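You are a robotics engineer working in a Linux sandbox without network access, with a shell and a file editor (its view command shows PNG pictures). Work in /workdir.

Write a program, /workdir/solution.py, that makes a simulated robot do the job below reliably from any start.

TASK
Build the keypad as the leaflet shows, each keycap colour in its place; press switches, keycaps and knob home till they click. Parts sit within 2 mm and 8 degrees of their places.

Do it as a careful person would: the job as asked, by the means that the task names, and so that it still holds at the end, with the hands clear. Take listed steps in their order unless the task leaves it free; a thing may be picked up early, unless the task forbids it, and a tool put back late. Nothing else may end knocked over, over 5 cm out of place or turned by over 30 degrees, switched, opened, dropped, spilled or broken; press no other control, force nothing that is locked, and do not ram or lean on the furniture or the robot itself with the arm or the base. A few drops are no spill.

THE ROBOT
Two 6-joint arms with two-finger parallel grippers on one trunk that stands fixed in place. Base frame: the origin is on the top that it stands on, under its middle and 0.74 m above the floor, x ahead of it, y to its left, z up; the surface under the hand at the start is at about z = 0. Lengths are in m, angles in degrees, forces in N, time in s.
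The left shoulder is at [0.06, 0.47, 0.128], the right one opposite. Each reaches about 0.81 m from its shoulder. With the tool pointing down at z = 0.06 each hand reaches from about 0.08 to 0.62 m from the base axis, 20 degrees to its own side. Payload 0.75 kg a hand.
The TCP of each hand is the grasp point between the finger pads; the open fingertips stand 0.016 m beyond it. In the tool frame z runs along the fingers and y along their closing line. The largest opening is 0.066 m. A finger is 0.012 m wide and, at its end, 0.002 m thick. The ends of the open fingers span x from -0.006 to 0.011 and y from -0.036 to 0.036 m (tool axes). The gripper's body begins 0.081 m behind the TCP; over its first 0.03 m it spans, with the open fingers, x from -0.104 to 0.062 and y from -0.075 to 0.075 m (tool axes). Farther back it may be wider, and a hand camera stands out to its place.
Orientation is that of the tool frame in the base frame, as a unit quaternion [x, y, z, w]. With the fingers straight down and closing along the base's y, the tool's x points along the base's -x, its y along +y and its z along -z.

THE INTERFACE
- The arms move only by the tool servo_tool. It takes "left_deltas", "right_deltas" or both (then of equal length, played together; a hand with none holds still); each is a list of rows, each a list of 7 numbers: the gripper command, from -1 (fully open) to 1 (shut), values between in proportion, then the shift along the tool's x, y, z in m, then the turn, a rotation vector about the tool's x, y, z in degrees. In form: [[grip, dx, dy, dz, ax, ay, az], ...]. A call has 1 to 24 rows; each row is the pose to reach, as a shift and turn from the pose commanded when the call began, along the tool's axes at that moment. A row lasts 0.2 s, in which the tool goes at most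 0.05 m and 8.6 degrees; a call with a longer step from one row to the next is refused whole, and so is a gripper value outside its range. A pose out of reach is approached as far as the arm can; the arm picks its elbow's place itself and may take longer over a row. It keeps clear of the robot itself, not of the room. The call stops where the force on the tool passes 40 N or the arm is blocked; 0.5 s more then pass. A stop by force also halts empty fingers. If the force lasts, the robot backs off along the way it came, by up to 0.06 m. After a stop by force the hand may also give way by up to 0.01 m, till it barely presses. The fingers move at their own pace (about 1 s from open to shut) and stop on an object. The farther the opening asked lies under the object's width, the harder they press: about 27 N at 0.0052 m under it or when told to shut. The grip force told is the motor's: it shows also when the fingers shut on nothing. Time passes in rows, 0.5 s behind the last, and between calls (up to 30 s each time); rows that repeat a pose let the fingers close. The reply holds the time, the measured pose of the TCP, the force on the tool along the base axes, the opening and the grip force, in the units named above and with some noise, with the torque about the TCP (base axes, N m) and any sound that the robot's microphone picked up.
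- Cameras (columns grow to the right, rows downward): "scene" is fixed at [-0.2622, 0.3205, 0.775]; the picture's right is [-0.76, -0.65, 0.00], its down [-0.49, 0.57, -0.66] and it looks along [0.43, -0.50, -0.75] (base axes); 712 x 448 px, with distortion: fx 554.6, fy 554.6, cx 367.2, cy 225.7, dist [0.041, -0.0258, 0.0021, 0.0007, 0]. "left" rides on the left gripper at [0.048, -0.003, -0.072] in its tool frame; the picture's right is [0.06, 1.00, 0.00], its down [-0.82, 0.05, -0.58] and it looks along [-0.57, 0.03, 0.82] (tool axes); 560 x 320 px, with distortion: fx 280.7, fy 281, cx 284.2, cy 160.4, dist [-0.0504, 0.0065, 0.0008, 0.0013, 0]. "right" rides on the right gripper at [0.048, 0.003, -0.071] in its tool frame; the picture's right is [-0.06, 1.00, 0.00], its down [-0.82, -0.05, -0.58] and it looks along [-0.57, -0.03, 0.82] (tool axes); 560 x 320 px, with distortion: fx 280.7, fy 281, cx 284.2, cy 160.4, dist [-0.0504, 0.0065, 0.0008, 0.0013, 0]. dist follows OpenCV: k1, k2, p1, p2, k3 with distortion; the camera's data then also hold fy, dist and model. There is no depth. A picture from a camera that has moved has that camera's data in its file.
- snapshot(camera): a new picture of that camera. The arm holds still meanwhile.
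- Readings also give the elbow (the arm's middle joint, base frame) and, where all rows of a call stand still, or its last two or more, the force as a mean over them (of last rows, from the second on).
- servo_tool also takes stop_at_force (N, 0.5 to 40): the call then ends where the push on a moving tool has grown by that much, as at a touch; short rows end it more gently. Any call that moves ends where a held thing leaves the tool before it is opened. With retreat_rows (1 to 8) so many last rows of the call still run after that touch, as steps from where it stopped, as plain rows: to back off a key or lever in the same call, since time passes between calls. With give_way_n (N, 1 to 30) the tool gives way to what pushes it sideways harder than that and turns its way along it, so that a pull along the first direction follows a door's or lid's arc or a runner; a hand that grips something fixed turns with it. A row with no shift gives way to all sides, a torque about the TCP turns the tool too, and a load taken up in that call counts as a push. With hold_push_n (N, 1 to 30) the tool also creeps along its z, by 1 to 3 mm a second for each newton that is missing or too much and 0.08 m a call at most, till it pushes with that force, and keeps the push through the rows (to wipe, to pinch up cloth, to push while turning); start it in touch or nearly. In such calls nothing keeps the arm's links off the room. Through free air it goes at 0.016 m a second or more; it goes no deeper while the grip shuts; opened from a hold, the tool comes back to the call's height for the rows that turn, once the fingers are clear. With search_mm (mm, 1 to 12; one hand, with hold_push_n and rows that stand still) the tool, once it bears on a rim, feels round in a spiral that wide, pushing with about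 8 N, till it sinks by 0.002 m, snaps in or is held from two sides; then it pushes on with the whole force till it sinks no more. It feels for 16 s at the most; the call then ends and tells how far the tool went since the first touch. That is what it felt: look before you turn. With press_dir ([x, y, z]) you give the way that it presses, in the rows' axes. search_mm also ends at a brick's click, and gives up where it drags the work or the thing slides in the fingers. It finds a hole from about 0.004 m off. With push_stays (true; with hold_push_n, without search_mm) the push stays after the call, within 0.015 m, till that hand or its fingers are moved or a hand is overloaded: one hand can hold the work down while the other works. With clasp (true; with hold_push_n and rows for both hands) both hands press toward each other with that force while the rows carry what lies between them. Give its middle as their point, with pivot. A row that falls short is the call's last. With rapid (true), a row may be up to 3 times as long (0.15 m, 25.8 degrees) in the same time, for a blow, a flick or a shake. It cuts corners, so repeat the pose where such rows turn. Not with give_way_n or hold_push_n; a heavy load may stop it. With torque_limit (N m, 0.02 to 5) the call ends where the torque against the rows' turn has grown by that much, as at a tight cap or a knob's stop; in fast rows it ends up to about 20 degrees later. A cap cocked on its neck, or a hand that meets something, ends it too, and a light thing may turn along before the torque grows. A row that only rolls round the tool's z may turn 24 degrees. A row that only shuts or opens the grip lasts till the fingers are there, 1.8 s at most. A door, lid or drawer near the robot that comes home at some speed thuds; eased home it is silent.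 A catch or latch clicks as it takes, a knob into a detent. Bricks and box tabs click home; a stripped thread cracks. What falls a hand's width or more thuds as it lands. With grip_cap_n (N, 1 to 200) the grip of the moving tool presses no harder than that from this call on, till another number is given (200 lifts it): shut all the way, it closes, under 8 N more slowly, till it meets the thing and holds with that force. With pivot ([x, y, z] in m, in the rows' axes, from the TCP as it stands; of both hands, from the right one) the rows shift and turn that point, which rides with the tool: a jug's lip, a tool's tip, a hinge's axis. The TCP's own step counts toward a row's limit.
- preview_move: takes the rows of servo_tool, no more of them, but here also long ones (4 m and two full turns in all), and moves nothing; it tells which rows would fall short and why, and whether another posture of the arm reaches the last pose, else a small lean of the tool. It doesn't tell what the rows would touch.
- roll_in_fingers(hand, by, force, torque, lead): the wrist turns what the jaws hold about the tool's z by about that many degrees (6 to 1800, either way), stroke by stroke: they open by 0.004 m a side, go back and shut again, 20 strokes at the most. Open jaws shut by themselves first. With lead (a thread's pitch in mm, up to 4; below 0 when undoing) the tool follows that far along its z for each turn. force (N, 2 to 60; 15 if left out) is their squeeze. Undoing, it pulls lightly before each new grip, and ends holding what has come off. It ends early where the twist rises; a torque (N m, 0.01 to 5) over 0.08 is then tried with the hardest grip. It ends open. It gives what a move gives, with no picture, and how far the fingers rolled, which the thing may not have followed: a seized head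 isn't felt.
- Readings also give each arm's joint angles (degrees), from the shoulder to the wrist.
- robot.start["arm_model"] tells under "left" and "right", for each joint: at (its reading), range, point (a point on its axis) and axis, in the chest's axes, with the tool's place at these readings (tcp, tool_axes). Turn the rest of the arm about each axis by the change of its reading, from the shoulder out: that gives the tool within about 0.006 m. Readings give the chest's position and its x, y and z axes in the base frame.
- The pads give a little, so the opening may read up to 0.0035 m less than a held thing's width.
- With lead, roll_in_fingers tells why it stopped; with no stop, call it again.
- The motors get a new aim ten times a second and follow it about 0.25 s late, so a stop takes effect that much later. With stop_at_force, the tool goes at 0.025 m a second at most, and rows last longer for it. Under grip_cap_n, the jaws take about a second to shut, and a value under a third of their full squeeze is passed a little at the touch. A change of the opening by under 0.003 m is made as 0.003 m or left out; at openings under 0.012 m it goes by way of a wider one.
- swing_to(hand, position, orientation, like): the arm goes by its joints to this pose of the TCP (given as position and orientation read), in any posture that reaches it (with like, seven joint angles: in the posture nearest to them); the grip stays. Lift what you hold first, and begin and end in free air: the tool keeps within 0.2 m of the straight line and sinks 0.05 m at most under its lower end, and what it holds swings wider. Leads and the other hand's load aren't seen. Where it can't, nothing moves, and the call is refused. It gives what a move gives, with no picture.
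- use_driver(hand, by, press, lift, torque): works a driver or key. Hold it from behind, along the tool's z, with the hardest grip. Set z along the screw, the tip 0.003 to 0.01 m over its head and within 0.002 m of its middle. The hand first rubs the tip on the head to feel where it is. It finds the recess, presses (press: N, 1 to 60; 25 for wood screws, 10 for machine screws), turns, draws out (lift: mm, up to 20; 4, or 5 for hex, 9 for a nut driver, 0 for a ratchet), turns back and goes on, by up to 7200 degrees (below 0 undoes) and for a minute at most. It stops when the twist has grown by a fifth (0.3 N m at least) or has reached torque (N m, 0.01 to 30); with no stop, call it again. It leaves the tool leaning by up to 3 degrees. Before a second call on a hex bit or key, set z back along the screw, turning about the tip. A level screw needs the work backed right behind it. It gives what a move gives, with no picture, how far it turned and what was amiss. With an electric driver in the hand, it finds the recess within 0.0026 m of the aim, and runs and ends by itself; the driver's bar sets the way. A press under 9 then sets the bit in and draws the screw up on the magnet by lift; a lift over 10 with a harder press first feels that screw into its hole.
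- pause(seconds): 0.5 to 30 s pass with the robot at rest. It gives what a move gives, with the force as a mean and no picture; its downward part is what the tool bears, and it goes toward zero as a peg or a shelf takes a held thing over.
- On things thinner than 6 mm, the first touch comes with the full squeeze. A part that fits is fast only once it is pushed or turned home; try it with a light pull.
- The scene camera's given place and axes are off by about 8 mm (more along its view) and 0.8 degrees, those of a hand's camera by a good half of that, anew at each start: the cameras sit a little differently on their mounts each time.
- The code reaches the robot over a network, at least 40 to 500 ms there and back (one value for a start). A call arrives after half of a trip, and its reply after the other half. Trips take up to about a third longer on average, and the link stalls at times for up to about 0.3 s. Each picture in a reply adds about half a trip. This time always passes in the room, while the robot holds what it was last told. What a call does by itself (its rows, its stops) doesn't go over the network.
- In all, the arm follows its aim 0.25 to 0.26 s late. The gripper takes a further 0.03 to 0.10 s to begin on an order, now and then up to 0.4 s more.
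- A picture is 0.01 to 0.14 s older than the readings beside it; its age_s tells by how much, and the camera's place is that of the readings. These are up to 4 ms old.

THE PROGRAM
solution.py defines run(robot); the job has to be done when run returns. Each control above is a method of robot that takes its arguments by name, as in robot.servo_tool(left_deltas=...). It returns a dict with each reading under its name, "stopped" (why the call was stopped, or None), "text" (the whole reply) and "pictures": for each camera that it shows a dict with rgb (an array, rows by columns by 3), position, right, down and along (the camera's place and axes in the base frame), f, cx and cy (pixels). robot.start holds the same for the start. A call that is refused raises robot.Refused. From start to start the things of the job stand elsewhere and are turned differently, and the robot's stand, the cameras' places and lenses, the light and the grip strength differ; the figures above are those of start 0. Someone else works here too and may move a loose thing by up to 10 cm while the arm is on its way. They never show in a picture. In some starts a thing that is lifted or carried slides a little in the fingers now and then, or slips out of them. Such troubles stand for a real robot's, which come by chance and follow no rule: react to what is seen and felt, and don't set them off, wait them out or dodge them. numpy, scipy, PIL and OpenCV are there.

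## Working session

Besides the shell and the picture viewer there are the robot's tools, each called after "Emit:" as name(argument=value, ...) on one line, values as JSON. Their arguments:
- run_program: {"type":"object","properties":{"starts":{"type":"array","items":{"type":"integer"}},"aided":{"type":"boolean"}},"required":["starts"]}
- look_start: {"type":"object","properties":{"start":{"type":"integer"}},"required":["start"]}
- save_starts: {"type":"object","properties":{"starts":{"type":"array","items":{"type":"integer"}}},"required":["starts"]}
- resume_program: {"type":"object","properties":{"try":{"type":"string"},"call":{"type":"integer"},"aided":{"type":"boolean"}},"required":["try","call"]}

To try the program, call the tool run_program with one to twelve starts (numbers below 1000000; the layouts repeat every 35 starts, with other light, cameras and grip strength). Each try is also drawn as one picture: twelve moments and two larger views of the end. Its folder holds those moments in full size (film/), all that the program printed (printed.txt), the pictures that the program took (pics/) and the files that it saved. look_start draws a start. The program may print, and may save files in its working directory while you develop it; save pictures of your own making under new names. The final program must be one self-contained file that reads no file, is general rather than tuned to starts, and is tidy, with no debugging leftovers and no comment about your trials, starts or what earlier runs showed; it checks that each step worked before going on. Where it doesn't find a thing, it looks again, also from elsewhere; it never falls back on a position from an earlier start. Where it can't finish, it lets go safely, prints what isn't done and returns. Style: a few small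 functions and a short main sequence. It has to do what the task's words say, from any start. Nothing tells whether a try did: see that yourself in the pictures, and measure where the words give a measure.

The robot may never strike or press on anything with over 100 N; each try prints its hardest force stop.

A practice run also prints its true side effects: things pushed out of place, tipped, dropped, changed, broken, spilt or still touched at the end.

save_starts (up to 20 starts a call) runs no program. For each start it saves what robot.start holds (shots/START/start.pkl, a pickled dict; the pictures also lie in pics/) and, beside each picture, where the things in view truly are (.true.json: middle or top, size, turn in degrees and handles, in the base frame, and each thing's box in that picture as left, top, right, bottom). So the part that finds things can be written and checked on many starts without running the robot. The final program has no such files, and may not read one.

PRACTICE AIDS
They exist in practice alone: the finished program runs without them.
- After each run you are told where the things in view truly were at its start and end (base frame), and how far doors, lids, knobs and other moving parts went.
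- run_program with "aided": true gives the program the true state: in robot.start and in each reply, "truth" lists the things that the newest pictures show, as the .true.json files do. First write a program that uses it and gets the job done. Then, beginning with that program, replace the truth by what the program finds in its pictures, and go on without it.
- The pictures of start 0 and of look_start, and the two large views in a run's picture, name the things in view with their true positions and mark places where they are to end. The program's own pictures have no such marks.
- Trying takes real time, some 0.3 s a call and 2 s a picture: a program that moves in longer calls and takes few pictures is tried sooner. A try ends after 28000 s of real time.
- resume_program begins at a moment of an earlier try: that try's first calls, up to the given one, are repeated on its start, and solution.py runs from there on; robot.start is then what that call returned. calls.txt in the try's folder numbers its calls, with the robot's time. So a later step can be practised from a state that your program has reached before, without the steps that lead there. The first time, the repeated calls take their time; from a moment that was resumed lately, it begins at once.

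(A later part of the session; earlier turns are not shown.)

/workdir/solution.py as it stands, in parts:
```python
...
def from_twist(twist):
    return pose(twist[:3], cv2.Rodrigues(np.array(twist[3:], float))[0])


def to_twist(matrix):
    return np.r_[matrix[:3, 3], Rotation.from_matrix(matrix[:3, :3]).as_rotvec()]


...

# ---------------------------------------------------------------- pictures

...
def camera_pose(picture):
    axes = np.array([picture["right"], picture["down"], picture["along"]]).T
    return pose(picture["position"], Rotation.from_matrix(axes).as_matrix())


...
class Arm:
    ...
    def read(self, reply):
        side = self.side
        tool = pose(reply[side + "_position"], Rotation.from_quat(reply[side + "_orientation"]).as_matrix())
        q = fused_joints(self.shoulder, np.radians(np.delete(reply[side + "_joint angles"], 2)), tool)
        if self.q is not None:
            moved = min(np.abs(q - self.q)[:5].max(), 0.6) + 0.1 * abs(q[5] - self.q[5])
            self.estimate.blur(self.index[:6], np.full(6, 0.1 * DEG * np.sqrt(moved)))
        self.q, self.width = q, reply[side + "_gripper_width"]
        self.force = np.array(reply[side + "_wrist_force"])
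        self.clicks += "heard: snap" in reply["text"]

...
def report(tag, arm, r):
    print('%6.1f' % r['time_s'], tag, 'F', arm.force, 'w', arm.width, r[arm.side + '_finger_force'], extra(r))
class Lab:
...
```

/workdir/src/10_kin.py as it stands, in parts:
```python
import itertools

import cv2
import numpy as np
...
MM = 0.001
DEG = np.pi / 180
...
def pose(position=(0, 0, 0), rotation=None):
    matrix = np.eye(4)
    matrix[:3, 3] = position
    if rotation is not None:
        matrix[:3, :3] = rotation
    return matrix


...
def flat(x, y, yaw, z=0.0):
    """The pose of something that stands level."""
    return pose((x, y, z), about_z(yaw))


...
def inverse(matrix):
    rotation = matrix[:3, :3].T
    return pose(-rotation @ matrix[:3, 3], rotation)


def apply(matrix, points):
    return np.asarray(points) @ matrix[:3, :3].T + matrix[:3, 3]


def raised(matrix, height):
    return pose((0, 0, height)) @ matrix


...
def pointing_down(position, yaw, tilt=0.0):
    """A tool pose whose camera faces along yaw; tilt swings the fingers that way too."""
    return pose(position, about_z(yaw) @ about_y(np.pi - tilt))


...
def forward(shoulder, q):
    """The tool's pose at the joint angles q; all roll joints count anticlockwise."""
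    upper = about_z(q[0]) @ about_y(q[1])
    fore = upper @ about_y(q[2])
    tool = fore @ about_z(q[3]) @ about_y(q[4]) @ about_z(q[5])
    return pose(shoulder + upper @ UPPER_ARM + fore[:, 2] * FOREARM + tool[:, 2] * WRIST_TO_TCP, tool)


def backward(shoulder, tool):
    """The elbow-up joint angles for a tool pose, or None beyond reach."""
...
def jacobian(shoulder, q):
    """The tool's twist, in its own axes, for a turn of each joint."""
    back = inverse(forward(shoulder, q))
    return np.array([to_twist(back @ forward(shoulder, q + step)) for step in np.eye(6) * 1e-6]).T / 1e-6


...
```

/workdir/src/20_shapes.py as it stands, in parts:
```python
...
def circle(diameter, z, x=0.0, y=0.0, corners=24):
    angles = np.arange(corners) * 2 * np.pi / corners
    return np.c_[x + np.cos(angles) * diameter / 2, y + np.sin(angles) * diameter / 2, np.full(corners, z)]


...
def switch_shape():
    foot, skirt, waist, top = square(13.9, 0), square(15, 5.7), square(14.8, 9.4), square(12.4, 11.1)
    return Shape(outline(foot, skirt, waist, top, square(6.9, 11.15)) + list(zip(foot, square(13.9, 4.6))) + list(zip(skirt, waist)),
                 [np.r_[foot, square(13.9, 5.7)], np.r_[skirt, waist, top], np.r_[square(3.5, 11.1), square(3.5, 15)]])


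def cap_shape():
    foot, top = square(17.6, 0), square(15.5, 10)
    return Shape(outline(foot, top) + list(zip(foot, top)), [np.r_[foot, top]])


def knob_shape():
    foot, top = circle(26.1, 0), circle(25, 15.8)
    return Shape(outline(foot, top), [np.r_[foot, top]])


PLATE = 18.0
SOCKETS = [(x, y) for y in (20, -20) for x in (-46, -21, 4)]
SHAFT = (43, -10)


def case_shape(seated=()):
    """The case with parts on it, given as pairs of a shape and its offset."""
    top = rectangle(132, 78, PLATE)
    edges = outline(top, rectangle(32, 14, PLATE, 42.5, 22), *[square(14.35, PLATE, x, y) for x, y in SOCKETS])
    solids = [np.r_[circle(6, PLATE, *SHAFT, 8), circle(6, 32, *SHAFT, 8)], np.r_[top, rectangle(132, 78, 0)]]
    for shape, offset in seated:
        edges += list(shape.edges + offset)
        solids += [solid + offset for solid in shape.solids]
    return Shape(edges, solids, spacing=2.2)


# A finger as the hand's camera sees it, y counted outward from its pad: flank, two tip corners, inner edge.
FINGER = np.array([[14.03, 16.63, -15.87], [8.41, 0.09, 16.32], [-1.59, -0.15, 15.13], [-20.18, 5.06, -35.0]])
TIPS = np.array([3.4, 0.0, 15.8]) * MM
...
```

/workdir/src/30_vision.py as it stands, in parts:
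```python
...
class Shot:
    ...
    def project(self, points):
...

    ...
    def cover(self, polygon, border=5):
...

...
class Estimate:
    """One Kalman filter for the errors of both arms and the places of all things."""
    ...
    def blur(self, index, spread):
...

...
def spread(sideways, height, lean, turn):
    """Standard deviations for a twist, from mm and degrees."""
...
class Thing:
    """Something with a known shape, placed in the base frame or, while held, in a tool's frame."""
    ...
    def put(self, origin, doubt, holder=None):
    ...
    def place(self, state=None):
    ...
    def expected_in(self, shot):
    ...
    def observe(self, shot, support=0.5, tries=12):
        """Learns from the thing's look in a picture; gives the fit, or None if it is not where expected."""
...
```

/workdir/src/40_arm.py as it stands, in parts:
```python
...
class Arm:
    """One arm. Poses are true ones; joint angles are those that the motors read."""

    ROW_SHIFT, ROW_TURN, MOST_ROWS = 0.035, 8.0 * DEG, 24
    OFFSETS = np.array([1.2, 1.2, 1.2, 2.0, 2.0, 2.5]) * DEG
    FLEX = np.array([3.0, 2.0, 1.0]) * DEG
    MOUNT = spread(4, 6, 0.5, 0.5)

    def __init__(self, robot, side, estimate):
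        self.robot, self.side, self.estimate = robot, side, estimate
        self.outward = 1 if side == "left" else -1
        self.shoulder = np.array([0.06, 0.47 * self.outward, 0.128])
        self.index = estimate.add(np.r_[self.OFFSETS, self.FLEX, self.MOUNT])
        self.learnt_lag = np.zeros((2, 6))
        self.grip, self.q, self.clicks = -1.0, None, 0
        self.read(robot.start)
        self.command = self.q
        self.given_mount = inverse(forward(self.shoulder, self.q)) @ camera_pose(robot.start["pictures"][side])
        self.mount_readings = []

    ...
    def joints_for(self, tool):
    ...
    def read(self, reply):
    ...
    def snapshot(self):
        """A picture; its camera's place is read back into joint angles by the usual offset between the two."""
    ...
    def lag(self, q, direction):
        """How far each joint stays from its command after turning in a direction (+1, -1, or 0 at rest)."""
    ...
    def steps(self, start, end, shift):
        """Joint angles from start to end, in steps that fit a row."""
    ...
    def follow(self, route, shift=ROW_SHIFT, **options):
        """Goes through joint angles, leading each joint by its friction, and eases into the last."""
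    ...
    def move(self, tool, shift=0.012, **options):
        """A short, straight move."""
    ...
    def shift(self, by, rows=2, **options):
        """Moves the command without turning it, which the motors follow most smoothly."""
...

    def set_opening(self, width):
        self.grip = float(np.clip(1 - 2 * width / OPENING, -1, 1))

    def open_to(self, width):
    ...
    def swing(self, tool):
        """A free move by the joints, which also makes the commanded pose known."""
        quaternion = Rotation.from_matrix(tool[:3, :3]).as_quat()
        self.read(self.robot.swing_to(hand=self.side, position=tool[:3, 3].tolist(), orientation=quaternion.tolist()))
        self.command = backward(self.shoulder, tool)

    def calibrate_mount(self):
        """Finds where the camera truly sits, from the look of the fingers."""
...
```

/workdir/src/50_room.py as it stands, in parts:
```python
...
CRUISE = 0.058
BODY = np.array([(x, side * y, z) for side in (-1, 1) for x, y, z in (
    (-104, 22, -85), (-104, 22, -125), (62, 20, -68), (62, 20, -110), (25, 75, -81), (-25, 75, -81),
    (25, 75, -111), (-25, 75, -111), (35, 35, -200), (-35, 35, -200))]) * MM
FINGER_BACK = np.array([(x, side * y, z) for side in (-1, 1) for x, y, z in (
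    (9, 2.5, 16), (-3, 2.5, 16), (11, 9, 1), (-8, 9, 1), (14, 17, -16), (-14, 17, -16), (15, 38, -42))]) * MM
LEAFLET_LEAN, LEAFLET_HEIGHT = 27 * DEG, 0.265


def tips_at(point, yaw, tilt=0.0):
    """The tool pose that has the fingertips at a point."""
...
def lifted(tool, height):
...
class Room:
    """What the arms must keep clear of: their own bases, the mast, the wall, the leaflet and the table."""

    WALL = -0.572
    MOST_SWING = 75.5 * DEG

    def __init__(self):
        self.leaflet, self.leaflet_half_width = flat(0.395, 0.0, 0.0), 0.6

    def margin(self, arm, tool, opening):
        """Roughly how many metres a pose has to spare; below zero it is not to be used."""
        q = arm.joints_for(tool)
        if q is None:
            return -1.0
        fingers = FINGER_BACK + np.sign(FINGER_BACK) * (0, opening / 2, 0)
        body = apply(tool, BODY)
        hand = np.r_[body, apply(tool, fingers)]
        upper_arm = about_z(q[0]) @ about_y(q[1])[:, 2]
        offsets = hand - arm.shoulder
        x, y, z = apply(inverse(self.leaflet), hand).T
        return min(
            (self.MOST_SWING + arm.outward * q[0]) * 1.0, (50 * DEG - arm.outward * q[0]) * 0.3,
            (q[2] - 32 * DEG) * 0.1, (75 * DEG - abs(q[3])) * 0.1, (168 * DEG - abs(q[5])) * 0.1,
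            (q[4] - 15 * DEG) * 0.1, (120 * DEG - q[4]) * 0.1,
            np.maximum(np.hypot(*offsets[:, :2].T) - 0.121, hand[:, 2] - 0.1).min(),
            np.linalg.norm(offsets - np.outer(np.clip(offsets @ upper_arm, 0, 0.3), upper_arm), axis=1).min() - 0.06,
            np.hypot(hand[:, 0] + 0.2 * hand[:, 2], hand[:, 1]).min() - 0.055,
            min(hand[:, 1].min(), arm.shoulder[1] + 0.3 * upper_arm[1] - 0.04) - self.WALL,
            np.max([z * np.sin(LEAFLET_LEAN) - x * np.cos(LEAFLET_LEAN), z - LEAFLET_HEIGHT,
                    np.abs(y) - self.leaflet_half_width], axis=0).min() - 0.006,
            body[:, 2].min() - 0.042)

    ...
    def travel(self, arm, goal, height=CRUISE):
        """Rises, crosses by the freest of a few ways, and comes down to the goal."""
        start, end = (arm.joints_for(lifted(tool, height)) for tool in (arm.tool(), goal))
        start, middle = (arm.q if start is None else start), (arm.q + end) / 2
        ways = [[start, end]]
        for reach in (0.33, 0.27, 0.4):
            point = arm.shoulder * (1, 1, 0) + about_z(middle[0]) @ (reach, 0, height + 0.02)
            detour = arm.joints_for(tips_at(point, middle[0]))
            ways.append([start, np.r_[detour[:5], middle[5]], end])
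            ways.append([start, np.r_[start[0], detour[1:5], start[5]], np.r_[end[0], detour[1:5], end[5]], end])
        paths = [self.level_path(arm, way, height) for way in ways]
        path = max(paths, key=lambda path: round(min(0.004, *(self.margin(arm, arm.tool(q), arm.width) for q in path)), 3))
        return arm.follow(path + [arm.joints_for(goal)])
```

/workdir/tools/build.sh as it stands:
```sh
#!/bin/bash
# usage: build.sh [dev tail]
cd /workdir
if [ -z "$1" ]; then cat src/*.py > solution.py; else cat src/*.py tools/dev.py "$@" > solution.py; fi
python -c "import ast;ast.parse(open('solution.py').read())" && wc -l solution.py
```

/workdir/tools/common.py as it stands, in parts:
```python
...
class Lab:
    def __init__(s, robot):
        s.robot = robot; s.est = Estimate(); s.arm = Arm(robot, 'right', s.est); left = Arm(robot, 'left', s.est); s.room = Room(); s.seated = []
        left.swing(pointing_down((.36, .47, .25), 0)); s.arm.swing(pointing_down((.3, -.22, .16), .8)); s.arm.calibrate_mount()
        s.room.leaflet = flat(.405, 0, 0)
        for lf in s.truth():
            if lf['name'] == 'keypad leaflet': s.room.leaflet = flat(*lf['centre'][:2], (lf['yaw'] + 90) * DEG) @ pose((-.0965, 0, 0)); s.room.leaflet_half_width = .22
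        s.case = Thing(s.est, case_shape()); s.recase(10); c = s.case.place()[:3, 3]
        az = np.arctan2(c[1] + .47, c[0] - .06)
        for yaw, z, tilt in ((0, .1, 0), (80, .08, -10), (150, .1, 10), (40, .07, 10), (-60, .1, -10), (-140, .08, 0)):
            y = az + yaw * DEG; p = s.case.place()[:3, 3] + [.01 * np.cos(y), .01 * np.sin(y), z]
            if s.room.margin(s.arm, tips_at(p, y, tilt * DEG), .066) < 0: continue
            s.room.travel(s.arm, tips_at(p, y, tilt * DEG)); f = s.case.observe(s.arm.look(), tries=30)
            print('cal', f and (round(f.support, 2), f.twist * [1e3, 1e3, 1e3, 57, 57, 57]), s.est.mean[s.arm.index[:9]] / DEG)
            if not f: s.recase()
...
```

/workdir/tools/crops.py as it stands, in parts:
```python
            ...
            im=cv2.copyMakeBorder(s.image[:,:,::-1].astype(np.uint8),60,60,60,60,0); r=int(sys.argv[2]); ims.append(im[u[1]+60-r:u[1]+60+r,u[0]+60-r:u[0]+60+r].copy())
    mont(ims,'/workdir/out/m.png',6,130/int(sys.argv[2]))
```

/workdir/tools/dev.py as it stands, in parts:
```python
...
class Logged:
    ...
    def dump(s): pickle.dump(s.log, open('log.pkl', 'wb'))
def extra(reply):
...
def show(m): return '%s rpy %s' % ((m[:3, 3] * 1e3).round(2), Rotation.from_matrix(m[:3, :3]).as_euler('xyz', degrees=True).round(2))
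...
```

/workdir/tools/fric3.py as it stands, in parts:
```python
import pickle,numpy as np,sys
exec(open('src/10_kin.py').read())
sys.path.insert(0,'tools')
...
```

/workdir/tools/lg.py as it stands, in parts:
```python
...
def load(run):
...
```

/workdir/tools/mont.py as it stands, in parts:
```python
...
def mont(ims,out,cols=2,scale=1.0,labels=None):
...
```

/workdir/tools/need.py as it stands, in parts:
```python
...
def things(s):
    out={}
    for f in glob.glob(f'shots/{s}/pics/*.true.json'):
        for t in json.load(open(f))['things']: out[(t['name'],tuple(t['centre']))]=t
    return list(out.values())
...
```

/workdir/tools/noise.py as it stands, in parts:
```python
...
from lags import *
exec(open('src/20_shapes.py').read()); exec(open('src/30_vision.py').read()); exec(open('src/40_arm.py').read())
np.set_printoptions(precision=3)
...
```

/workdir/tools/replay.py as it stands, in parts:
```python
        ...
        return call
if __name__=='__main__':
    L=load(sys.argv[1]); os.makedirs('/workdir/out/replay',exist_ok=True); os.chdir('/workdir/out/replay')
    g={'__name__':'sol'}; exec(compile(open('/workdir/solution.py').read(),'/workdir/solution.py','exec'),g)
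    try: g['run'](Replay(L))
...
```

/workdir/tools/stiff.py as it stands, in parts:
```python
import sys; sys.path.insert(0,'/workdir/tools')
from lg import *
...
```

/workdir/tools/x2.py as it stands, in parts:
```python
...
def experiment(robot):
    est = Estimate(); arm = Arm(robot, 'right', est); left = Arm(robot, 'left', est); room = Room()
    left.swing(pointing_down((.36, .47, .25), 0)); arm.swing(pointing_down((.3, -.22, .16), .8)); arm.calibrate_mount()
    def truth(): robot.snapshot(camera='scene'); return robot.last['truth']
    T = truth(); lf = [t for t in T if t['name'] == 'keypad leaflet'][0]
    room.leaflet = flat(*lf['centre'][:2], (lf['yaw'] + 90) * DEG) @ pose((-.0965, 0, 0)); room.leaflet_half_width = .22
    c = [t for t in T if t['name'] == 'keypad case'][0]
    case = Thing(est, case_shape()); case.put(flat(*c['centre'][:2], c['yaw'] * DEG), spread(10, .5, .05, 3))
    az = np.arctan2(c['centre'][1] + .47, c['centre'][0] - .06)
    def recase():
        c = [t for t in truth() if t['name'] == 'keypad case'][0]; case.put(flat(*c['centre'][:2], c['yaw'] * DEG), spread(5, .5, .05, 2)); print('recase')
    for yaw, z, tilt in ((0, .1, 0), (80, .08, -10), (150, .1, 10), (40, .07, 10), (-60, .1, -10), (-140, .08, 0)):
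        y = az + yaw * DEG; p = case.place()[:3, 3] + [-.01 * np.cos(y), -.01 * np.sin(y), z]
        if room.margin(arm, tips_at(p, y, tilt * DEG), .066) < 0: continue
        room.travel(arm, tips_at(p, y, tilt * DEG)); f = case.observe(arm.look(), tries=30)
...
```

```bash
cd /workdir; python tools/need.py; cat > /tmp/lf.py <<'E'
import sys,json,glob,cv2,numpy as np; sys.path.insert(0,'/workdir/tools')
from mont import mont
ims=[];lab=[]
for s in range(35):
    for f in glob.glob(f'/workdir/shots/{s}/pics/*scene.true.json'):
        t=[a for a in json.load(open(f))['things'] if a['name']=='keypad leaflet']
        if t:
            b=t[0]['box']; im=cv2.imread(f.replace('.true.json','.png'))[max(b[1],0):b[3],max(b[0],0):b[2]]
            if min(im.shape[:2])>90: ims.append(cv2.resize(im,(390,260),interpolation=cv2.INTER_CUBIC)); lab.append(s)
print(lab); mont(ims[::2][:16],'/workdir/out/m.png',4,1,lab[::2])
E
python /tmp/lf.py
```

```text
0 [0.204, 0.176]  -168 R[28, 24, 20, 40, 36, 30, 48] L[0, 0, 0, 0, 0, 0, 0] 13 [16, 24]
1 [0.198, -0.243]  -177 R[0, 0, 0, 0, 0, 0, 0] L[54, 52,-, 40, 38,-,-] 13 [8, 18, 22, 24, 38]
2 [0.276, -0.111]   -88 R[0, 0, 0, 0, 0, 0, 0] L[2, 8, 16, 0, 4, 12, 24] 13 [2, 2, 32]
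3 [0.288, -0.032]   -32 R[0, 0, 0, 0, 0, 0, 0] L[0, 0, 0, 0, 0, 0, 4] 13 [10, 26]
4 [0.245, -0.143]  -174 R[0, 0, 0, 0, 0, 0, 0] L[26, 24, 24, 16, 14, 12, 32] 13 [2, 2]
5 [0.25, -0.167]    83 R[0, 0, 0, 0, 0, 0, 0] L[38, 30, 22, 44, 36, 28, 16] 13 [2, 2, 8]
6 [0.374, 0.036]   178 R[8, 4, 0, 20, 14, 10, 2] L[0, 0, 0, 0, 0, 0, 0] 13 [6]
7 [0.23, -0.033]    24 R[0, 0, 0, 0, 0, 0, 0] L[4, 0, 0, 2, 0, 0, 0] 12 [14, 14, 16]
8 [0.27, -0.119]    11 R[0, 0, 0, 0, 0, 0, 0] L[6, 6, 8, 18, 18, 20, 18] 13 [18]
9 [0.172, -0.239]    81 R[0, 0, 0, 0, 0, 0, 0] L[-,-,-, 64, 54, 44, 34] 13 [34]
10 [0.276, -0.117]    20 R[0, 0, 0, 0, 0, 0, 0] L[8, 8, 8, 20, 18, 18, 16] 13 [8]
11 [0.337, -0.03]   -98 R[0, 0, 0, 0, 0, 0, 0] L[0, 0, 2, 0, 0, 0, 8] 13 []
12 [0.404, -0.307]   102 R[0, 0, 0, 0, 0, 0, 0] L[-,-,-,-,-,-,-] 13 []
13 [0.215, -0.334]   -36 R[0, 0, 0, 0, 0, 0, 0] L[-,-,-,-,-,-,-] 13 [24]
14 [0.203, -0.093]   -88 R[0, 0, 0, 0, 0, 0, 0] L[0, 0, 4, 4, 6, 32, 30] 13 [20, 24, 26]
15 [0.388, -0.211]    96 R[0, 0, 0, 0, 0, 0, 0] L[-, 66, 54,-,-, 62, 44] 13 [10, 16]
16 [0.372, -0.15]   142 R[0, 0, 0, 0, 0, 0, 0] L[58, 48, 40, 48, 40, 32, 22] 13 [8]
17 [0.25, -0.077]   120 R[0, 0, 0, 0, 0, 0, 0] L[14, 8, 0, 12, 6, 0, 0] 13 [2, 4, 4, 18, 18]
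18 [0.301, -0.055]    - R[0, 0, 0, 0, 0, 0, 0] L[12, 4, 0, 14, 8, 0, 0] 13 []
19 [0.288, -0.123]    84 R[0, 0, 0, 0, 0, 0, 0] L[28, 20, 14, 34, 28, 20, 8] 13 [2, 4]
20 [0.216, -0.04]   109 R[0, 0, 0, 0, 0, 0, 0] L[0, 0, 0, 0, 0, 0, 0] 13 [12, 14, 24]
21 [0.311, 0.009]   -92 R[4, 0, 0, 0, 0, 0, 0] L[0, 0, 0, 0, 0, 0, 0] 12 [4, 14, 18]
22 [0.161, 0.005]  -161 R[0, 0, 6, 0, 6, 14, 24] L[0, 0, 8, 0, 0, 8, 20] 12 [10, 20]
23 [0.149, -0.255]   -19 R[4, 0, 0, 6, 0, 0, 0] L[-, 68, 48,-,-,-,-] 13 [4, 18]
24 [0.289, -0.065]   179 R[0, 0, 0, 0, 0, 0, 0] L[14, 10, 6, 2, 0, 0, 0] 13 [6]
25 [0.065, -0.159]    -2 R[40, 32, 24, 36, 28, 20, 10] L[-,-,-,-,-,-,-] 13 [8, 34]
26 [0.307, -0.191]   -81 R[0, 0, 0, 0, 0, 0, 0] L[26, 32, 40, 22, 30, 36, 50] 13 []
27 [0.323, -0.204]   -13 R[0, 0, 0, 0, 0, 0, 0] L[36, 42, 48, 48, 56, 66,-] 13 [4, 8]
28 [0.179, 0.04]   156 R[0, 0, 6, 0, 0, 4, 16] L[0, 0, 4, 0, 0, 0, 8] 13 []
29 [0.037, -0.291]  -110 R[14, 14, 14, 26, 26, 28, 26] L[-,-,-,-,-,-,-] 13 [6]
30 [0.167, -0.322]   -29 R[0, 0, 0, 0, 0, 0, 0] L[-,-,-,-,-,-,-] 13 [34]
31 [0.281, -0.107]  -127 R[0, 0, 0, 0, 0, 0, 0] L[10, 14, 20, 0, 4, 8, 26] 13 [20]
32 [0.134, -0.007]  -119 R[4, 6, 8, 16, 18, 20, 20] L[2, 8, 16, 14, 20, 28, 36] 13 []
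33 [0.143, -0.233]    26 R[12, 4, 0, 2, 0, 0, 0] L[-,-,-,-,-,-,-] 13 []
34 [0.328, -0.227]   -90 R[0, 0, 0, 0, 0, 0, 0] L[42, 52, 62, 36, 44, 54,-] 13 []
[0, 6, 7, 9, 20, 28, 29]
```

View /workdir/out/m.png

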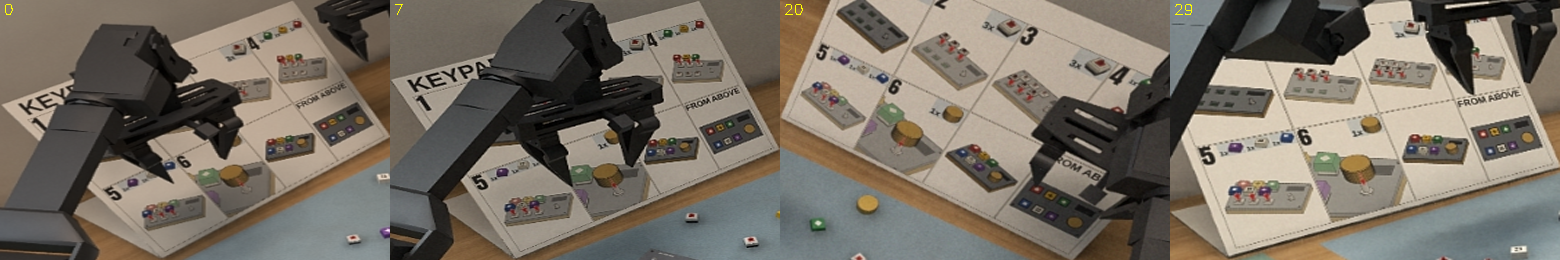

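```bash
cd /workdir; python - <<'E'
import re
s=open('src/10_kin.py').read(); s=s.replace('import itertools\n\n',''); open('src/10_kin.py','w').write(s)

s=open('src/20_shapes.py').read()
s=s.replace('''    angles = np.arange(corners) * 2 * np.pi / corners
    return np.c_[x + np.cos(angles) * diameter / 2, y + np.sin(angles) * diameter / 2, np.full(corners, z)]''','''    angles, radius = np.arange(corners) * 2 * np.pi / corners, diameter / 2 / np.cos(np.pi / corners)
    return np.c_[x + np.cos(angles) * radius, y + np.sin(angles) * radius, np.full(corners, z)]''')
s=s.replace('''SHAFT = (43, -10)

''','''SHAFT = (43, -10)

# Heights of a part: its own, that of the fingertips on it, and that of its foot in the case at
# the first touch, once it is safely entered, and when it is home.
Kind = namedtuple("Kind", "shape width height grip mouth entered home turns")
SWITCH = Kind(switch_shape(), width=15.6, height=15, grip=7, mouth=PLATE, entered=15.7, home=13.2, turns=4)
CAP = Kind(cap_shape(), width=17.6, height=10, grip=3, mouth=28.2, entered=26.8, home=25, turns=4)
KNOB = Kind(knob_shape(), width=26.1, height=16, grip=6, mouth=32, entered=27, home=21, turns=12)

# The leaflet's steps: back row before front row, switches before keycaps, the knob last.
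COLOURS = ["red", "yellow", "green", "blue", "white", "purple"]
STEPS = ([("switch", SWITCH, socket) for socket in SOCKETS]
         + [(colour + " keycap", CAP, socket) for colour, socket in zip(COLOURS, SOCKETS)] + [("knob", KNOB, SHAFT)])

''')
open('src/20_shapes.py','w').write(s)
s=open('src/10_kin.py').read(); s='from collections import namedtuple\n\n'+s; open('src/10_kin.py','w').write(s)

s=open('src/40_arm.py').read()
s=s.replace('''    MOUNT = spread(4, 6, 0.5, 0.5)
''','''    MOUNT = spread(4, 6, 0.5, 0.5)
    STIFFNESS = np.array([56, 345, 295, 13, 48, 13.5])
''')
s=s.replace('''        self.grip, self.q, self.clicks = -1.0, None, 0
''','''        self.grip, self.q, self.clicks, self.upset = -1.0, None, 0, True
''')
s=s.replace('''                self.command = self.q
                break''','''                self.command, self.upset = self.q, True
                break''')
s=s.replace('''        self.command = backward(self.shoulder, tool)

''','''        self.command, self.upset = backward(self.shoulder, tool), False

''')
s=s.replace('''    def set_opening(self, width):''','''    def relax(self):
        """Commands the place where the arm is, so that it pushes on nothing."""
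        self.send(self.steps(self.command, self.q - self.lag(self.q, 0), 0.01))

    def press(self, forces):
        """Pushes straight down on what the hand touches, harder and harder until it clicks."""
        clicks, start = self.clicks, self.command
        push = forward(self.shoulder, self.q)[:3, :3].T @ (0, 0, -1)
        give = jacobian(self.shoulder, self.q).T @ np.r_[push, np.cross(TIPS, push)] / self.STIFFNESS
        for force in forces:
            reply = self.send(self.steps(self.command, start + force * give, 0.004))
            if reply["stopped"] or self.clicks > clicks:
                break
        self.relax()
        return self.clicks > clicks

    def set_opening(self, width):''')
open('src/40_arm.py','w').write(s)

s=open('src/50_room.py').read()
a=s.index('BODY ='); b=s.index('LEAFLET_LEAN,')
s=s[:a]+'''BODY = np.array([(x, side * y, z) for side in (-1, 1) for x, y, z in (
    (-104, 22, -85), (-65, 22, -85), (-104, 22, -125), (62, 20, -68), (62, 20, -110), (25, 75, -81), (-25, 75, -81),
    (25, 40, -81), (-25, 40, -81), (25, 75, -111), (-25, 75, -111), (35, 35, -200), (-35, 35, -200))]) * MM
FINGER_POINTS = np.array([(x, side * y, z) for side in (-1, 1) for low, high, back, z in (
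    (-3, 9, 2.5, 16), (-6, 10, 6, 8), (-8, 11, 9, 1), (-11, 13, 13, -8), (-14, 14, 17, -16), (-17, 15, 27, -29), (-20, 15, 38, -42))
    for x in (low, (low + high) / 2, high) for y in (0.01, back)]) * MM
'''+s[b:]
s=s.replace('''    """What the arms must keep clear of: their own bases, the mast, the wall, the leaflet and the table."""''','''    """What the arms must keep clear of: their own bases, the mast, the wall, the leaflet and the table."""''')
s=s.replace('''    def margin(self, arm, tool, opening):
        """Roughly how many metres a pose has to spare; below zero it is not to be used."""''','''    def margin(self, arm, tool, opening, boxes=()):
        """Roughly how many metres a pose has to spare, also from boxes; below zero it is not to be used."""''')
s=s.replace("fingers = FINGER_BACK + np.sign(FINGER_BACK) * (0, opening / 2, 0)","fingers = FINGER_POINTS + np.sign(FINGER_POINTS) * (0, opening / 2, 0)")
s=s.replace("            body[:, 2].min() - 0.042)","            body[:, 2].min() - 0.024,\n            *(np.max(np.abs(apply(inverse(place), hand)) - size, axis=1).min() - 0.002 for place, size in boxes))")
s=s.replace('''        return arm.follow(path + [arm.joints_for(goal)])''','''        if arm.upset:
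            arm.follow([start])
            arm.swing(forward(arm.shoulder, arm.command))
        return arm.follow(path + [arm.joints_for(goal)])''')
open('src/50_room.py','w').write(s)
E
cat > src/70_job.py <<'E'


# ---------------------------------------------------------------- the job

Grip = namedtuple("Grip", "arm tilt")
TILTS = np.array([0, -8, 8, -15, 15, -22, 22, -29, 29, 36, 42]) * DEG
HOVER = 47 * MM


class Lost(Exception):
    """A thing is not where it was known to be."""


def grasp(kind, tilt):
    """The tool's pose in the frame of a part that it holds."""
    return tips_at((0, 0, max(kind.grip, 1.5 + 5.5 * abs(np.sin(tilt))) * MM), 0.0, tilt)


def opening(kind):
    return (kind.width + 11) * MM


def in_case(xy, z, turn=0.0):
    return flat(xy[0] * MM, xy[1] * MM, turn, z * MM)


class Job:
    def __init__(self, robot):
        self.bench = Bench(robot)
        self.room, self.case = self.bench.room, self.bench.case

    # planning

    def best_turn(self, grip, kind, place, boxes):
        """The cost of holding a part at a place with a grip, and the turn of the part's frame that is best for it."""
        choices = []
        for turn in np.arange(kind.turns) * 2 * np.pi / kind.turns:
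            tool = place @ flat(0, 0, turn) @ grasp(kind, grip.tilt)
            spare = self.room.margin(grip.arm, lifted(raised(tool, 0.03), CRUISE), opening(kind))
            if spare > 0:
                spare = min(spare, self.room.margin(grip.arm, tool, opening(kind), boxes))
            if spare > 0:
                q = grip.arm.joints_for(tool)
                strain = max(0, 60 * DEG - q[2]) + 0.05 * abs(q[5]) + 0.5 * abs(q[3])
                choices.append((strain + 100 * max(0, 0.004 - spare) + 2 * grip.tilt ** 2 + max(0, grip.tilt), turn))
        return min(choices, default=(np.inf, 0.0))

    # skills

    def pick(self, part, grip):
        arm, kind = grip.arm, part.kind
        turn = self.best_turn(grip, kind, part.place(), self.bench.boxes(but=part))[1]
        hold = inverse(grasp(kind, grip.tilt))

        def tool(height):
            return raised(part.place() @ flat(0, 0, turn) @ inverse(hold), height)

        arm.set_opening(opening(kind))
        self.room.travel(arm, tool(0.04))
        if not part.observe(arm.look()):
            raise Lost(part.name)
        arm.move(tool(0.014))
        if not part.observe(arm.look()):
            raise Lost(part.name)
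        arm.move(tool(0), 0.004)
        arm.open_to(0)
        hold[[0, 2], 3] = (inverse(arm.tool()) @ part.place())[[0, 2], 3]
        part.take(arm, hold)
        arm.move(raised(arm.tool(), 0.02))
        self.bench.look(arm)

    def line_up(self, arm, goal, within):
        """Comes down to just over goal(0) until the fingertips are that near to its axis."""
        lead = np.zeros(3)
        for attempt in range(6):
            arm.move(pose(lead) @ goal(8 * MM), 0.004)
            arm.move(pose(lead) @ goal(2.5 * MM), 0.0015)
            miss = apply(arm.tool(), TIPS) - apply(goal(2.5 * MM), TIPS)
            note("line", miss / MM)
            if np.hypot(*miss[:2]) < within * (1 + 0.15 * attempt):
                break
            lead -= 0.5 * miss * (1, 1, 0)
        return miss[2] + 2.5 * MM

    def seat(self, part, grip, xy):
        arm, kind = grip.arm, part.kind
        turn = self.best_turn(grip, kind, self.case.place() @ in_case(xy, kind.home), self.bench.boxes())[1]

        def goal(height):
            return raised(self.case.place() @ in_case(xy, kind.mouth, turn) @ inverse(part.place()), height)

        def foot():
            return inverse(self.case.place() @ in_case(xy, 0, turn)) @ arm.tool() @ part.place()

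        self.room.travel(arm, goal(HOVER - kind.mouth * MM))
        self.bench.look_at_case(arm)
        for attempt in range(10):
            arm.move(goal(8 * MM), 0.006)
            self.bench.look_at_case(arm)
            height = self.line_up(arm, goal, 0.55 * MM)
            arm.shift(np.array([0, 0, -height - (kind.mouth - kind.entered + 3.5) * MM]), 6)
            self.bench.look_at_case(arm)
            note("down", foot(), arm.force)
            if foot()[2, 3] < kind.entered * MM:
                break
            arm.relax()
        clicked = arm.press((10, 16, 22, 28))
        self.bench.look_at_case(arm)
        note("pressed", clicked, foot(), arm.force)
        arm.open_to(opening(kind) - 0.003)
        part.holder = None
        arm.move(raised(arm.tool(), 0.03))
        return clicked or self.tap(part, grip, xy, turn)

    def tap(self, part, grip, xy, turn):
        """Presses a part home with the tips of the shut fingers."""
        arm, kind = grip.arm, part.kind

        def goal(height):
            lowest = np.sign(grip.tilt + 0.1) * 2.5 * MM
            return raised(self.case.place() @ in_case(xy, kind.home + 1 + kind.height, turn)
                          @ tips_at((0, 0, 0), 0.0, grip.tilt) @ pose((-lowest, 0, 0)), height)

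        arm.open_to(0.0)
        self.bench.look_at_case(arm)
        height = self.line_up(arm, goal, 1 * MM)
        arm.shift(np.array([0, 0, -height - 2 * MM]), 4)
        clicked = arm.press((10, 16, 22, 28))
        note("tapped", clicked, inverse(goal(0)) @ arm.tool())
        arm.move(raised(arm.tool(), 0.02))
        return clicked
E
cat > src/60_bench.py <<'E'


# ---------------------------------------------------------------- the bench

class Part(Thing):
    def __init__(self, estimate, name, kind):
        super().__init__(estimate, kind.shape)
        self.name, self.kind = name, kind

    def take(self, arm, hold):
        self.first_hold = hold
        self.put(hold, np.zeros(6), arm)

    def check_hold(self, shot):
        """Finds how the part lies in the fingers: about as it was taken, or else where it has slid to."""
        self.put(self.first_hold, np.array([0.8 * MM, 0.4 * MM, 0.8 * MM, 0.7 * DEG, 1.0 * DEG, 1.0 * DEG]), self.holder)
        fit = self.observe(shot)
        note("hold", fit and fit.support, inverse(self.first_hold) @ self.place())
        return fit


class Bench:
    """The arms and the things on the table, as far as they are known."""

    def __init__(self, robot):
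        self.estimate, self.room = Estimate(), Room()
        self.arms = [Arm(robot, side, self.estimate) for side in ("right", "left")]
        self.case = Thing(self.estimate, case_shape())
        self.parts, self.seated = [], []

    def boxes(self, but=None):
        """The room taken by the things that stand about, as places and half sizes."""
        found = [(self.case.place(), np.array([66, 39, PLATE]) * MM),
                 (self.case.place() @ in_case(SHAFT, 0), np.array([3, 3, 32]) * MM)]
        found += [(self.case.place() @ in_case(xy, 0), np.array([kind.width / 2] * 2 + [kind.home + kind.height]) * MM)
                  for kind, xy in self.seated]
        return found + [(part.place(), np.array([part.kind.width / 2] * 2 + [part.kind.height]) * MM)
                        for part in self.parts if part is not but and not part.holder]

    def look(self, arm):
        """A picture in which the part in the hand, if any, is checked and then covered."""
        shot = arm.look()
        for part in self.parts:
            if part.holder is arm:
                if not part.check_hold(shot):
                    raise Lost(part.name)
                corners = apply(part.expected_in(shot)[0], np.vstack(part.shape.solids) * MM)
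                shot.cover(cv2.convexHull(shot.project(corners).astype(np.float32))[:, 0])
        return shot

    def look_at_case(self, arm):
        shot = self.look(arm)
        for nudge in (0.3, 4):
            self.estimate.blur(self.case.index, spread(nudge, 0, 0, 0.6 * nudge))
            fit = self.case.observe(shot)
            if fit:
                note("case", fit.support, fit.matched, fit.twist[:3] / MM)
                return shot
        raise Lost("case")

    def add_seated(self, part, xy):
        self.parts.remove(part)
        self.seated.append((part.kind, xy))
        self.case.shape = case_shape([(kind.shape, (*xy, kind.home)) for kind, xy in self.seated])
E
cat >> tools/dev.py <<'E'
ROBOT = None
def note(*items):
    def f(a):
        if isinstance(a, np.ndarray) and a.shape == (4, 4): return show(a)
        if isinstance(a, (float, np.floating)): return '%.2f' % a
        return str(a)
    print('%4d %6.1f' % (ROBOT.n, ROBOT.now), *map(f, items))
E
cat > tools/common.py <<'E'
def run(robot):
    global ROBOT
    ROBOT = robot = Logged(robot)
    try: experiment(robot)
    finally: robot.dump()
def truth(): ROBOT.snapshot(camera='scene'); return ROBOT.last['truth']
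def seed(job, arms=1):
    b = job.bench; room = b.room; T = truth()
    for arm in b.arms[::-1]: arm.swing(pointing_down((.34, .45 * arm.outward, .22), 0))
    for lf in T:
        if lf['name'] == 'keypad leaflet': room.leaflet = flat(*lf['centre'][:2], (lf['yaw'] + 90) * DEG) @ pose((-.0965, 0, 0)); room.leaflet_half_width = .22
    reseed(job)
    for arm in b.arms[:arms]:
        arm.calibrate_mount(); c = b.case.place()[:3, 3]; az = np.arctan2(c[1] - arm.shoulder[1], c[0] - .06)
        for yaw, z, tilt in ((0, .1, 0), (80, .08, -10), (150, .1, 10), (40, .07, 10), (-60, .1, -10), (-140, .08, 0), (-90, .1, -25), (90, .1, 25), (-90, .1, 25)):
            y = az + yaw * DEG; p = b.case.place()[:3, 3] + [.01 * np.cos(y), .01 * np.sin(y), z]
            if room.margin(arm, tips_at(p, y, tilt * DEG), .066) < 0: continue
            room.travel(arm, tips_at(p, y, tilt * DEG)); f = b.case.observe(arm.look(), tries=30)
            if not f: reseed(job)
        note('cal', b.estimate.mean[arm.index[:9]] / DEG)
def reseed(job):
    b = job.bench; b.parts = []
    for t in truth():
        if t['name'] == 'keypad case' and np.linalg.norm(b.case.place()[:2, 3] - t['centre'][:2]) > .02: b.case.put(flat(*t['centre'][:2], t['yaw'] * DEG), spread(8, .5, .05, 2))
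        for name, kind, _ in STEPS[5:]:
            if name in t['name'] and t['centre'][2] < .012 and t['tilt'] < 5:
                p = Part(b.estimate, name, kind); p.put(flat(*t['centre'][:2], t['yaw'] * DEG), spread(5, .2, .1, 3)); b.parts.append(p)
E
cat > tools/x5.py <<'E'
_send = Arm.send
def send(s, c, **k):
    r = _send(s, c, **k)
    if sys._getframe(1).f_code.co_name == 'press' or r['stopped'] or 'heard' in r['text']: note('   push', s.force, (apply(s.tool(), TIPS) / MM).round(1), (s.q / DEG)[3:5], s.width, extra(r))
    return r
import sys; Arm.send = send
def experiment(robot):
    job = Job(robot); b = job.bench; seed(job); arm = b.arms[0]
    for i in (0, 1, 4, 6, 7, 10, 12):
        name, kind, xy = STEPS[i]
        if kind is CAP and not any(xy == s[1] for s in b.seated): continue
        for _ in range(2):
            opts = []
            for p in b.parts:
                if p.kind is kind:
                    for tilt in TILTS:
                        g = Grip(arm, tilt); c = job.best_turn(g, kind, p.place(), b.boxes(p))[0] + job.best_turn(g, kind, b.case.place() @ in_case(xy, kind.home), b.boxes())[0]
                        opts.append((c, id(p), tilt, p, g))
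            c, _, _, p, g = min(opts)
            if c == np.inf: break
            note('=======', p.name, c, g.tilt / DEG)
            try:
                job.pick(p, g); ok = job.seat(p, g, xy); b.add_seated(p, xy); note('DONE', ok); break
            except Lost as e:
                note('lost', e)
                if p.holder: return
                reseed(job)
E
python - <<'E'
s=open('/workdir/src/70_job.py').read()
f='''def in_case(xy, z, turn=0.0):
    return flat(xy[0] * MM, xy[1] * MM, turn, z * MM)


'''
s=s.replace(f,''); open('/workdir/src/70_job.py','w').write(s)
s=open('/workdir/src/20_shapes.py').read(); s=s.replace('def case_shape(',f+'def case_shape('); open('/workdir/src/20_shapes.py','w').write(s)
E
tools/build.sh tools/common.py tools/x5.py
```

```text
1010 solution.py
```

```bash
cd /workdir; cat > tools/mock.py <<'E'
# smoke test: ideal arm, vision always agrees
import sys,os,pickle,json,glob,numpy as np; sys.path.insert(0,'/workdir/tools')
st=int(sys.argv[1]); start=pickle.load(open(f'/workdir/shots/{st}/start.pkl','rb'))
T=json.load(open(glob.glob(f'/workdir/shots/{st}/pics/*scene.true.json')[0]))['things']
os.chdir('/workdir/out/replay'); g={'__name__':'sol'}; exec(compile(open('/workdir/solution.py').read(),'/workdir/solution.py','exec'),g); globals().update(g)
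class R:
    class Refused(Exception): pass
    def __init__(s):
        s.start=start; s.t=0; s.T={k:pose(start[k+'_position'],Rotation.from_quat(start[k+'_orientation']).as_matrix()) for k in('left','right')}; s.w={'left':.066,'right':.066}
        s.M={k:inverse(s.T[k])@camera_pose(start['pictures'][k]) for k in s.T}
    def rep(s,text=''):
        r={'time_s':s.t,'text':text,'stopped':None,'pictures':{},'truth':T}
        for k,t in s.T.items():
            q=backward(np.array([.06,.47 if k=='left' else -.47,.128]),t)
            r.update({k+'_position':t[:3,3],k+'_orientation':Rotation.from_matrix(t[:3,:3]).as_quat(),k+'_joint angles':np.insert(np.degrees(q),2,0),k+'_gripper_width':max(s.w[k],.0155),k+'_wrist_force':[0,0,0],k+'_finger_force':0})
        return r
    def servo_tool(s,**k):
        for side in s.T:
            if side+'_deltas' in k:
                rows=np.array(k[side+'_deltas']); assert 1<=len(rows)<=24; P=[np.eye(4)]+[from_twist(np.r_[r[1:4],np.radians(r[4:])]) for r in rows]
                for a,b in zip(P,P[1:]): d=to_twist(inverse(a)@b); assert np.linalg.norm(d[:3])<=.05 and np.linalg.norm(d[3:])<=8.6*DEG,d
                s.T[side]=s.T[side]@P[-1]; s.w[side]=(1-rows[-1,0])*.033; s.t+=.2*len(rows)+.7
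        return s.rep('heard: snap' if np.random.rand()<.2 else '')
    def swing_to(s,hand,position,orientation,**k): s.T[hand]=pose(position,Rotation.from_quat(orientation).as_matrix()); s.t+=2; return s.rep()
    def snapshot(s,camera):
        r=s.rep(); p=dict(start['pictures'][camera]); s.t+=.3
        if camera in s.T: c=s.T[camera]@s.M[camera]; p.update(position=c[:3,3],right=c[:3,0],down=c[:3,1],along=c[:3,2])
        r['pictures']={camera:p}; return r
class F: support=1.;matched=99;twist=np.zeros(6)
def obs(s,shot,*a,**k): s.expected_in(shot); return F
g['Thing'].observe=obs
g['run'](R())
E
python tools/mock.py 10 2>&1 | cut -c1-150 | (head -30; echo ...; tail -8)
```

```text
  23   38.3    push [0 0 0] [ 284.6 -122.1  100.2] [24.86 77.62] 0.07 heard: snap
  30   54.3 cal [0. 0. 0. 0. 0. 0. 0. 0. 0.]
  30   54.3 ======= switch 0.46 0.00
  38   65.1 hold 1.00 [0. 0. 0.] rpy [0. 0. 0.]
  39   69.3    push [0 0 0] [ 225.8 -114.1   52.7] [-0.01 63.02] 0.02 heard: snap
  40   69.3 hold 1.00 [0. 0. 0.] rpy [0. 0. 0.]
  40   69.3 case 1.00 99 [0. 0. 0.]
  41   71.5    push [0 0 0] [ 225.9 -114.    32.7] [-0.01 59.4 ] 0.02 heard: snap
  42   71.5 hold 1.00 [0. 0. 0.] rpy [0. 0. 0.]
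  42   71.5 case 1.00 99 [0. 0. 0.]
  44   77.0 line [ 0.01 -0.04 -0.13]
  45   78.9    push [0 0 0] [ 225.9 -113.9   19.3] [-0.   57.07] 0.02 heard: snap
  46   78.9 hold 1.00 [0. 0. 0.] rpy [0. 0. 0.]
  46   78.9 case 1.00 99 [0. 0. 0.]
  46   78.9 down [-0.04  0.01 12.2 ] rpy [ 0.01  0.02 -0.  ] [0 0 0]
  47   80.5    push [0 0 0] [ 223.8 -117.8   12.8] [ 0.08 57.04] 0.02 
  48   81.6    push [0 0 0] [ 222.6 -120.2    8.9] [ 0.14 57.03] 0.02 
  49   82.7    push [0 0 0] [ 221.3 -122.6    5.1] [ 0.19 57.01] 0.02 
  50   83.8    push [0 0 0] [ 220.  -125.     1.3] [ 0.24 56.99] 0.02 
  52   84.7 hold 1.00 [0. 0. 0.] rpy [0. 0. 0.]
  52   84.7 case 1.00 99 [0. 0. 0.]
  52   84.7 pressed False [-7.16  8.15  0.53] rpy [ 1.66  1.41 -0.13] [0 0 0]
  56   88.5 case 1.00 99 [0. 0. 0.]
  57   90.9    push [0 0 0] [ 225.1 -111.6   37.2] [-0.02 60.25] 0.02 heard: snap
  58   92.8 line [ 0.01 -0.01 -0.01]
  60   95.6    push [0 0 0] [ 223.  -115.4   20.6] [ 0.09 58.52] 0.02 heard: snap
  61   96.5    push [0 0 0] [ 223.8 -113.8   27.1] [ 0.09 58.52] 0.02 heard: snap
  61   96.5 tapped True [1.63 1.94 2.1 ] rpy [-0.17  0.06  0.05]
  62   98.0    push [0 0 0] [ 224.8 -111.6   60.2] [ 0.09 61.95] 0.02 heard: snap
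  62   98.0 DONE True
...
 0. 0.]
 208  287.3 case 1.00 99 [0. 0. 0.]
 208  287.3 pressed True [ -9.69 -15.73  -4.42] rpy [-4.51  2.68 -0.84] [0 0 0]
 210  290.2 DONE True
```

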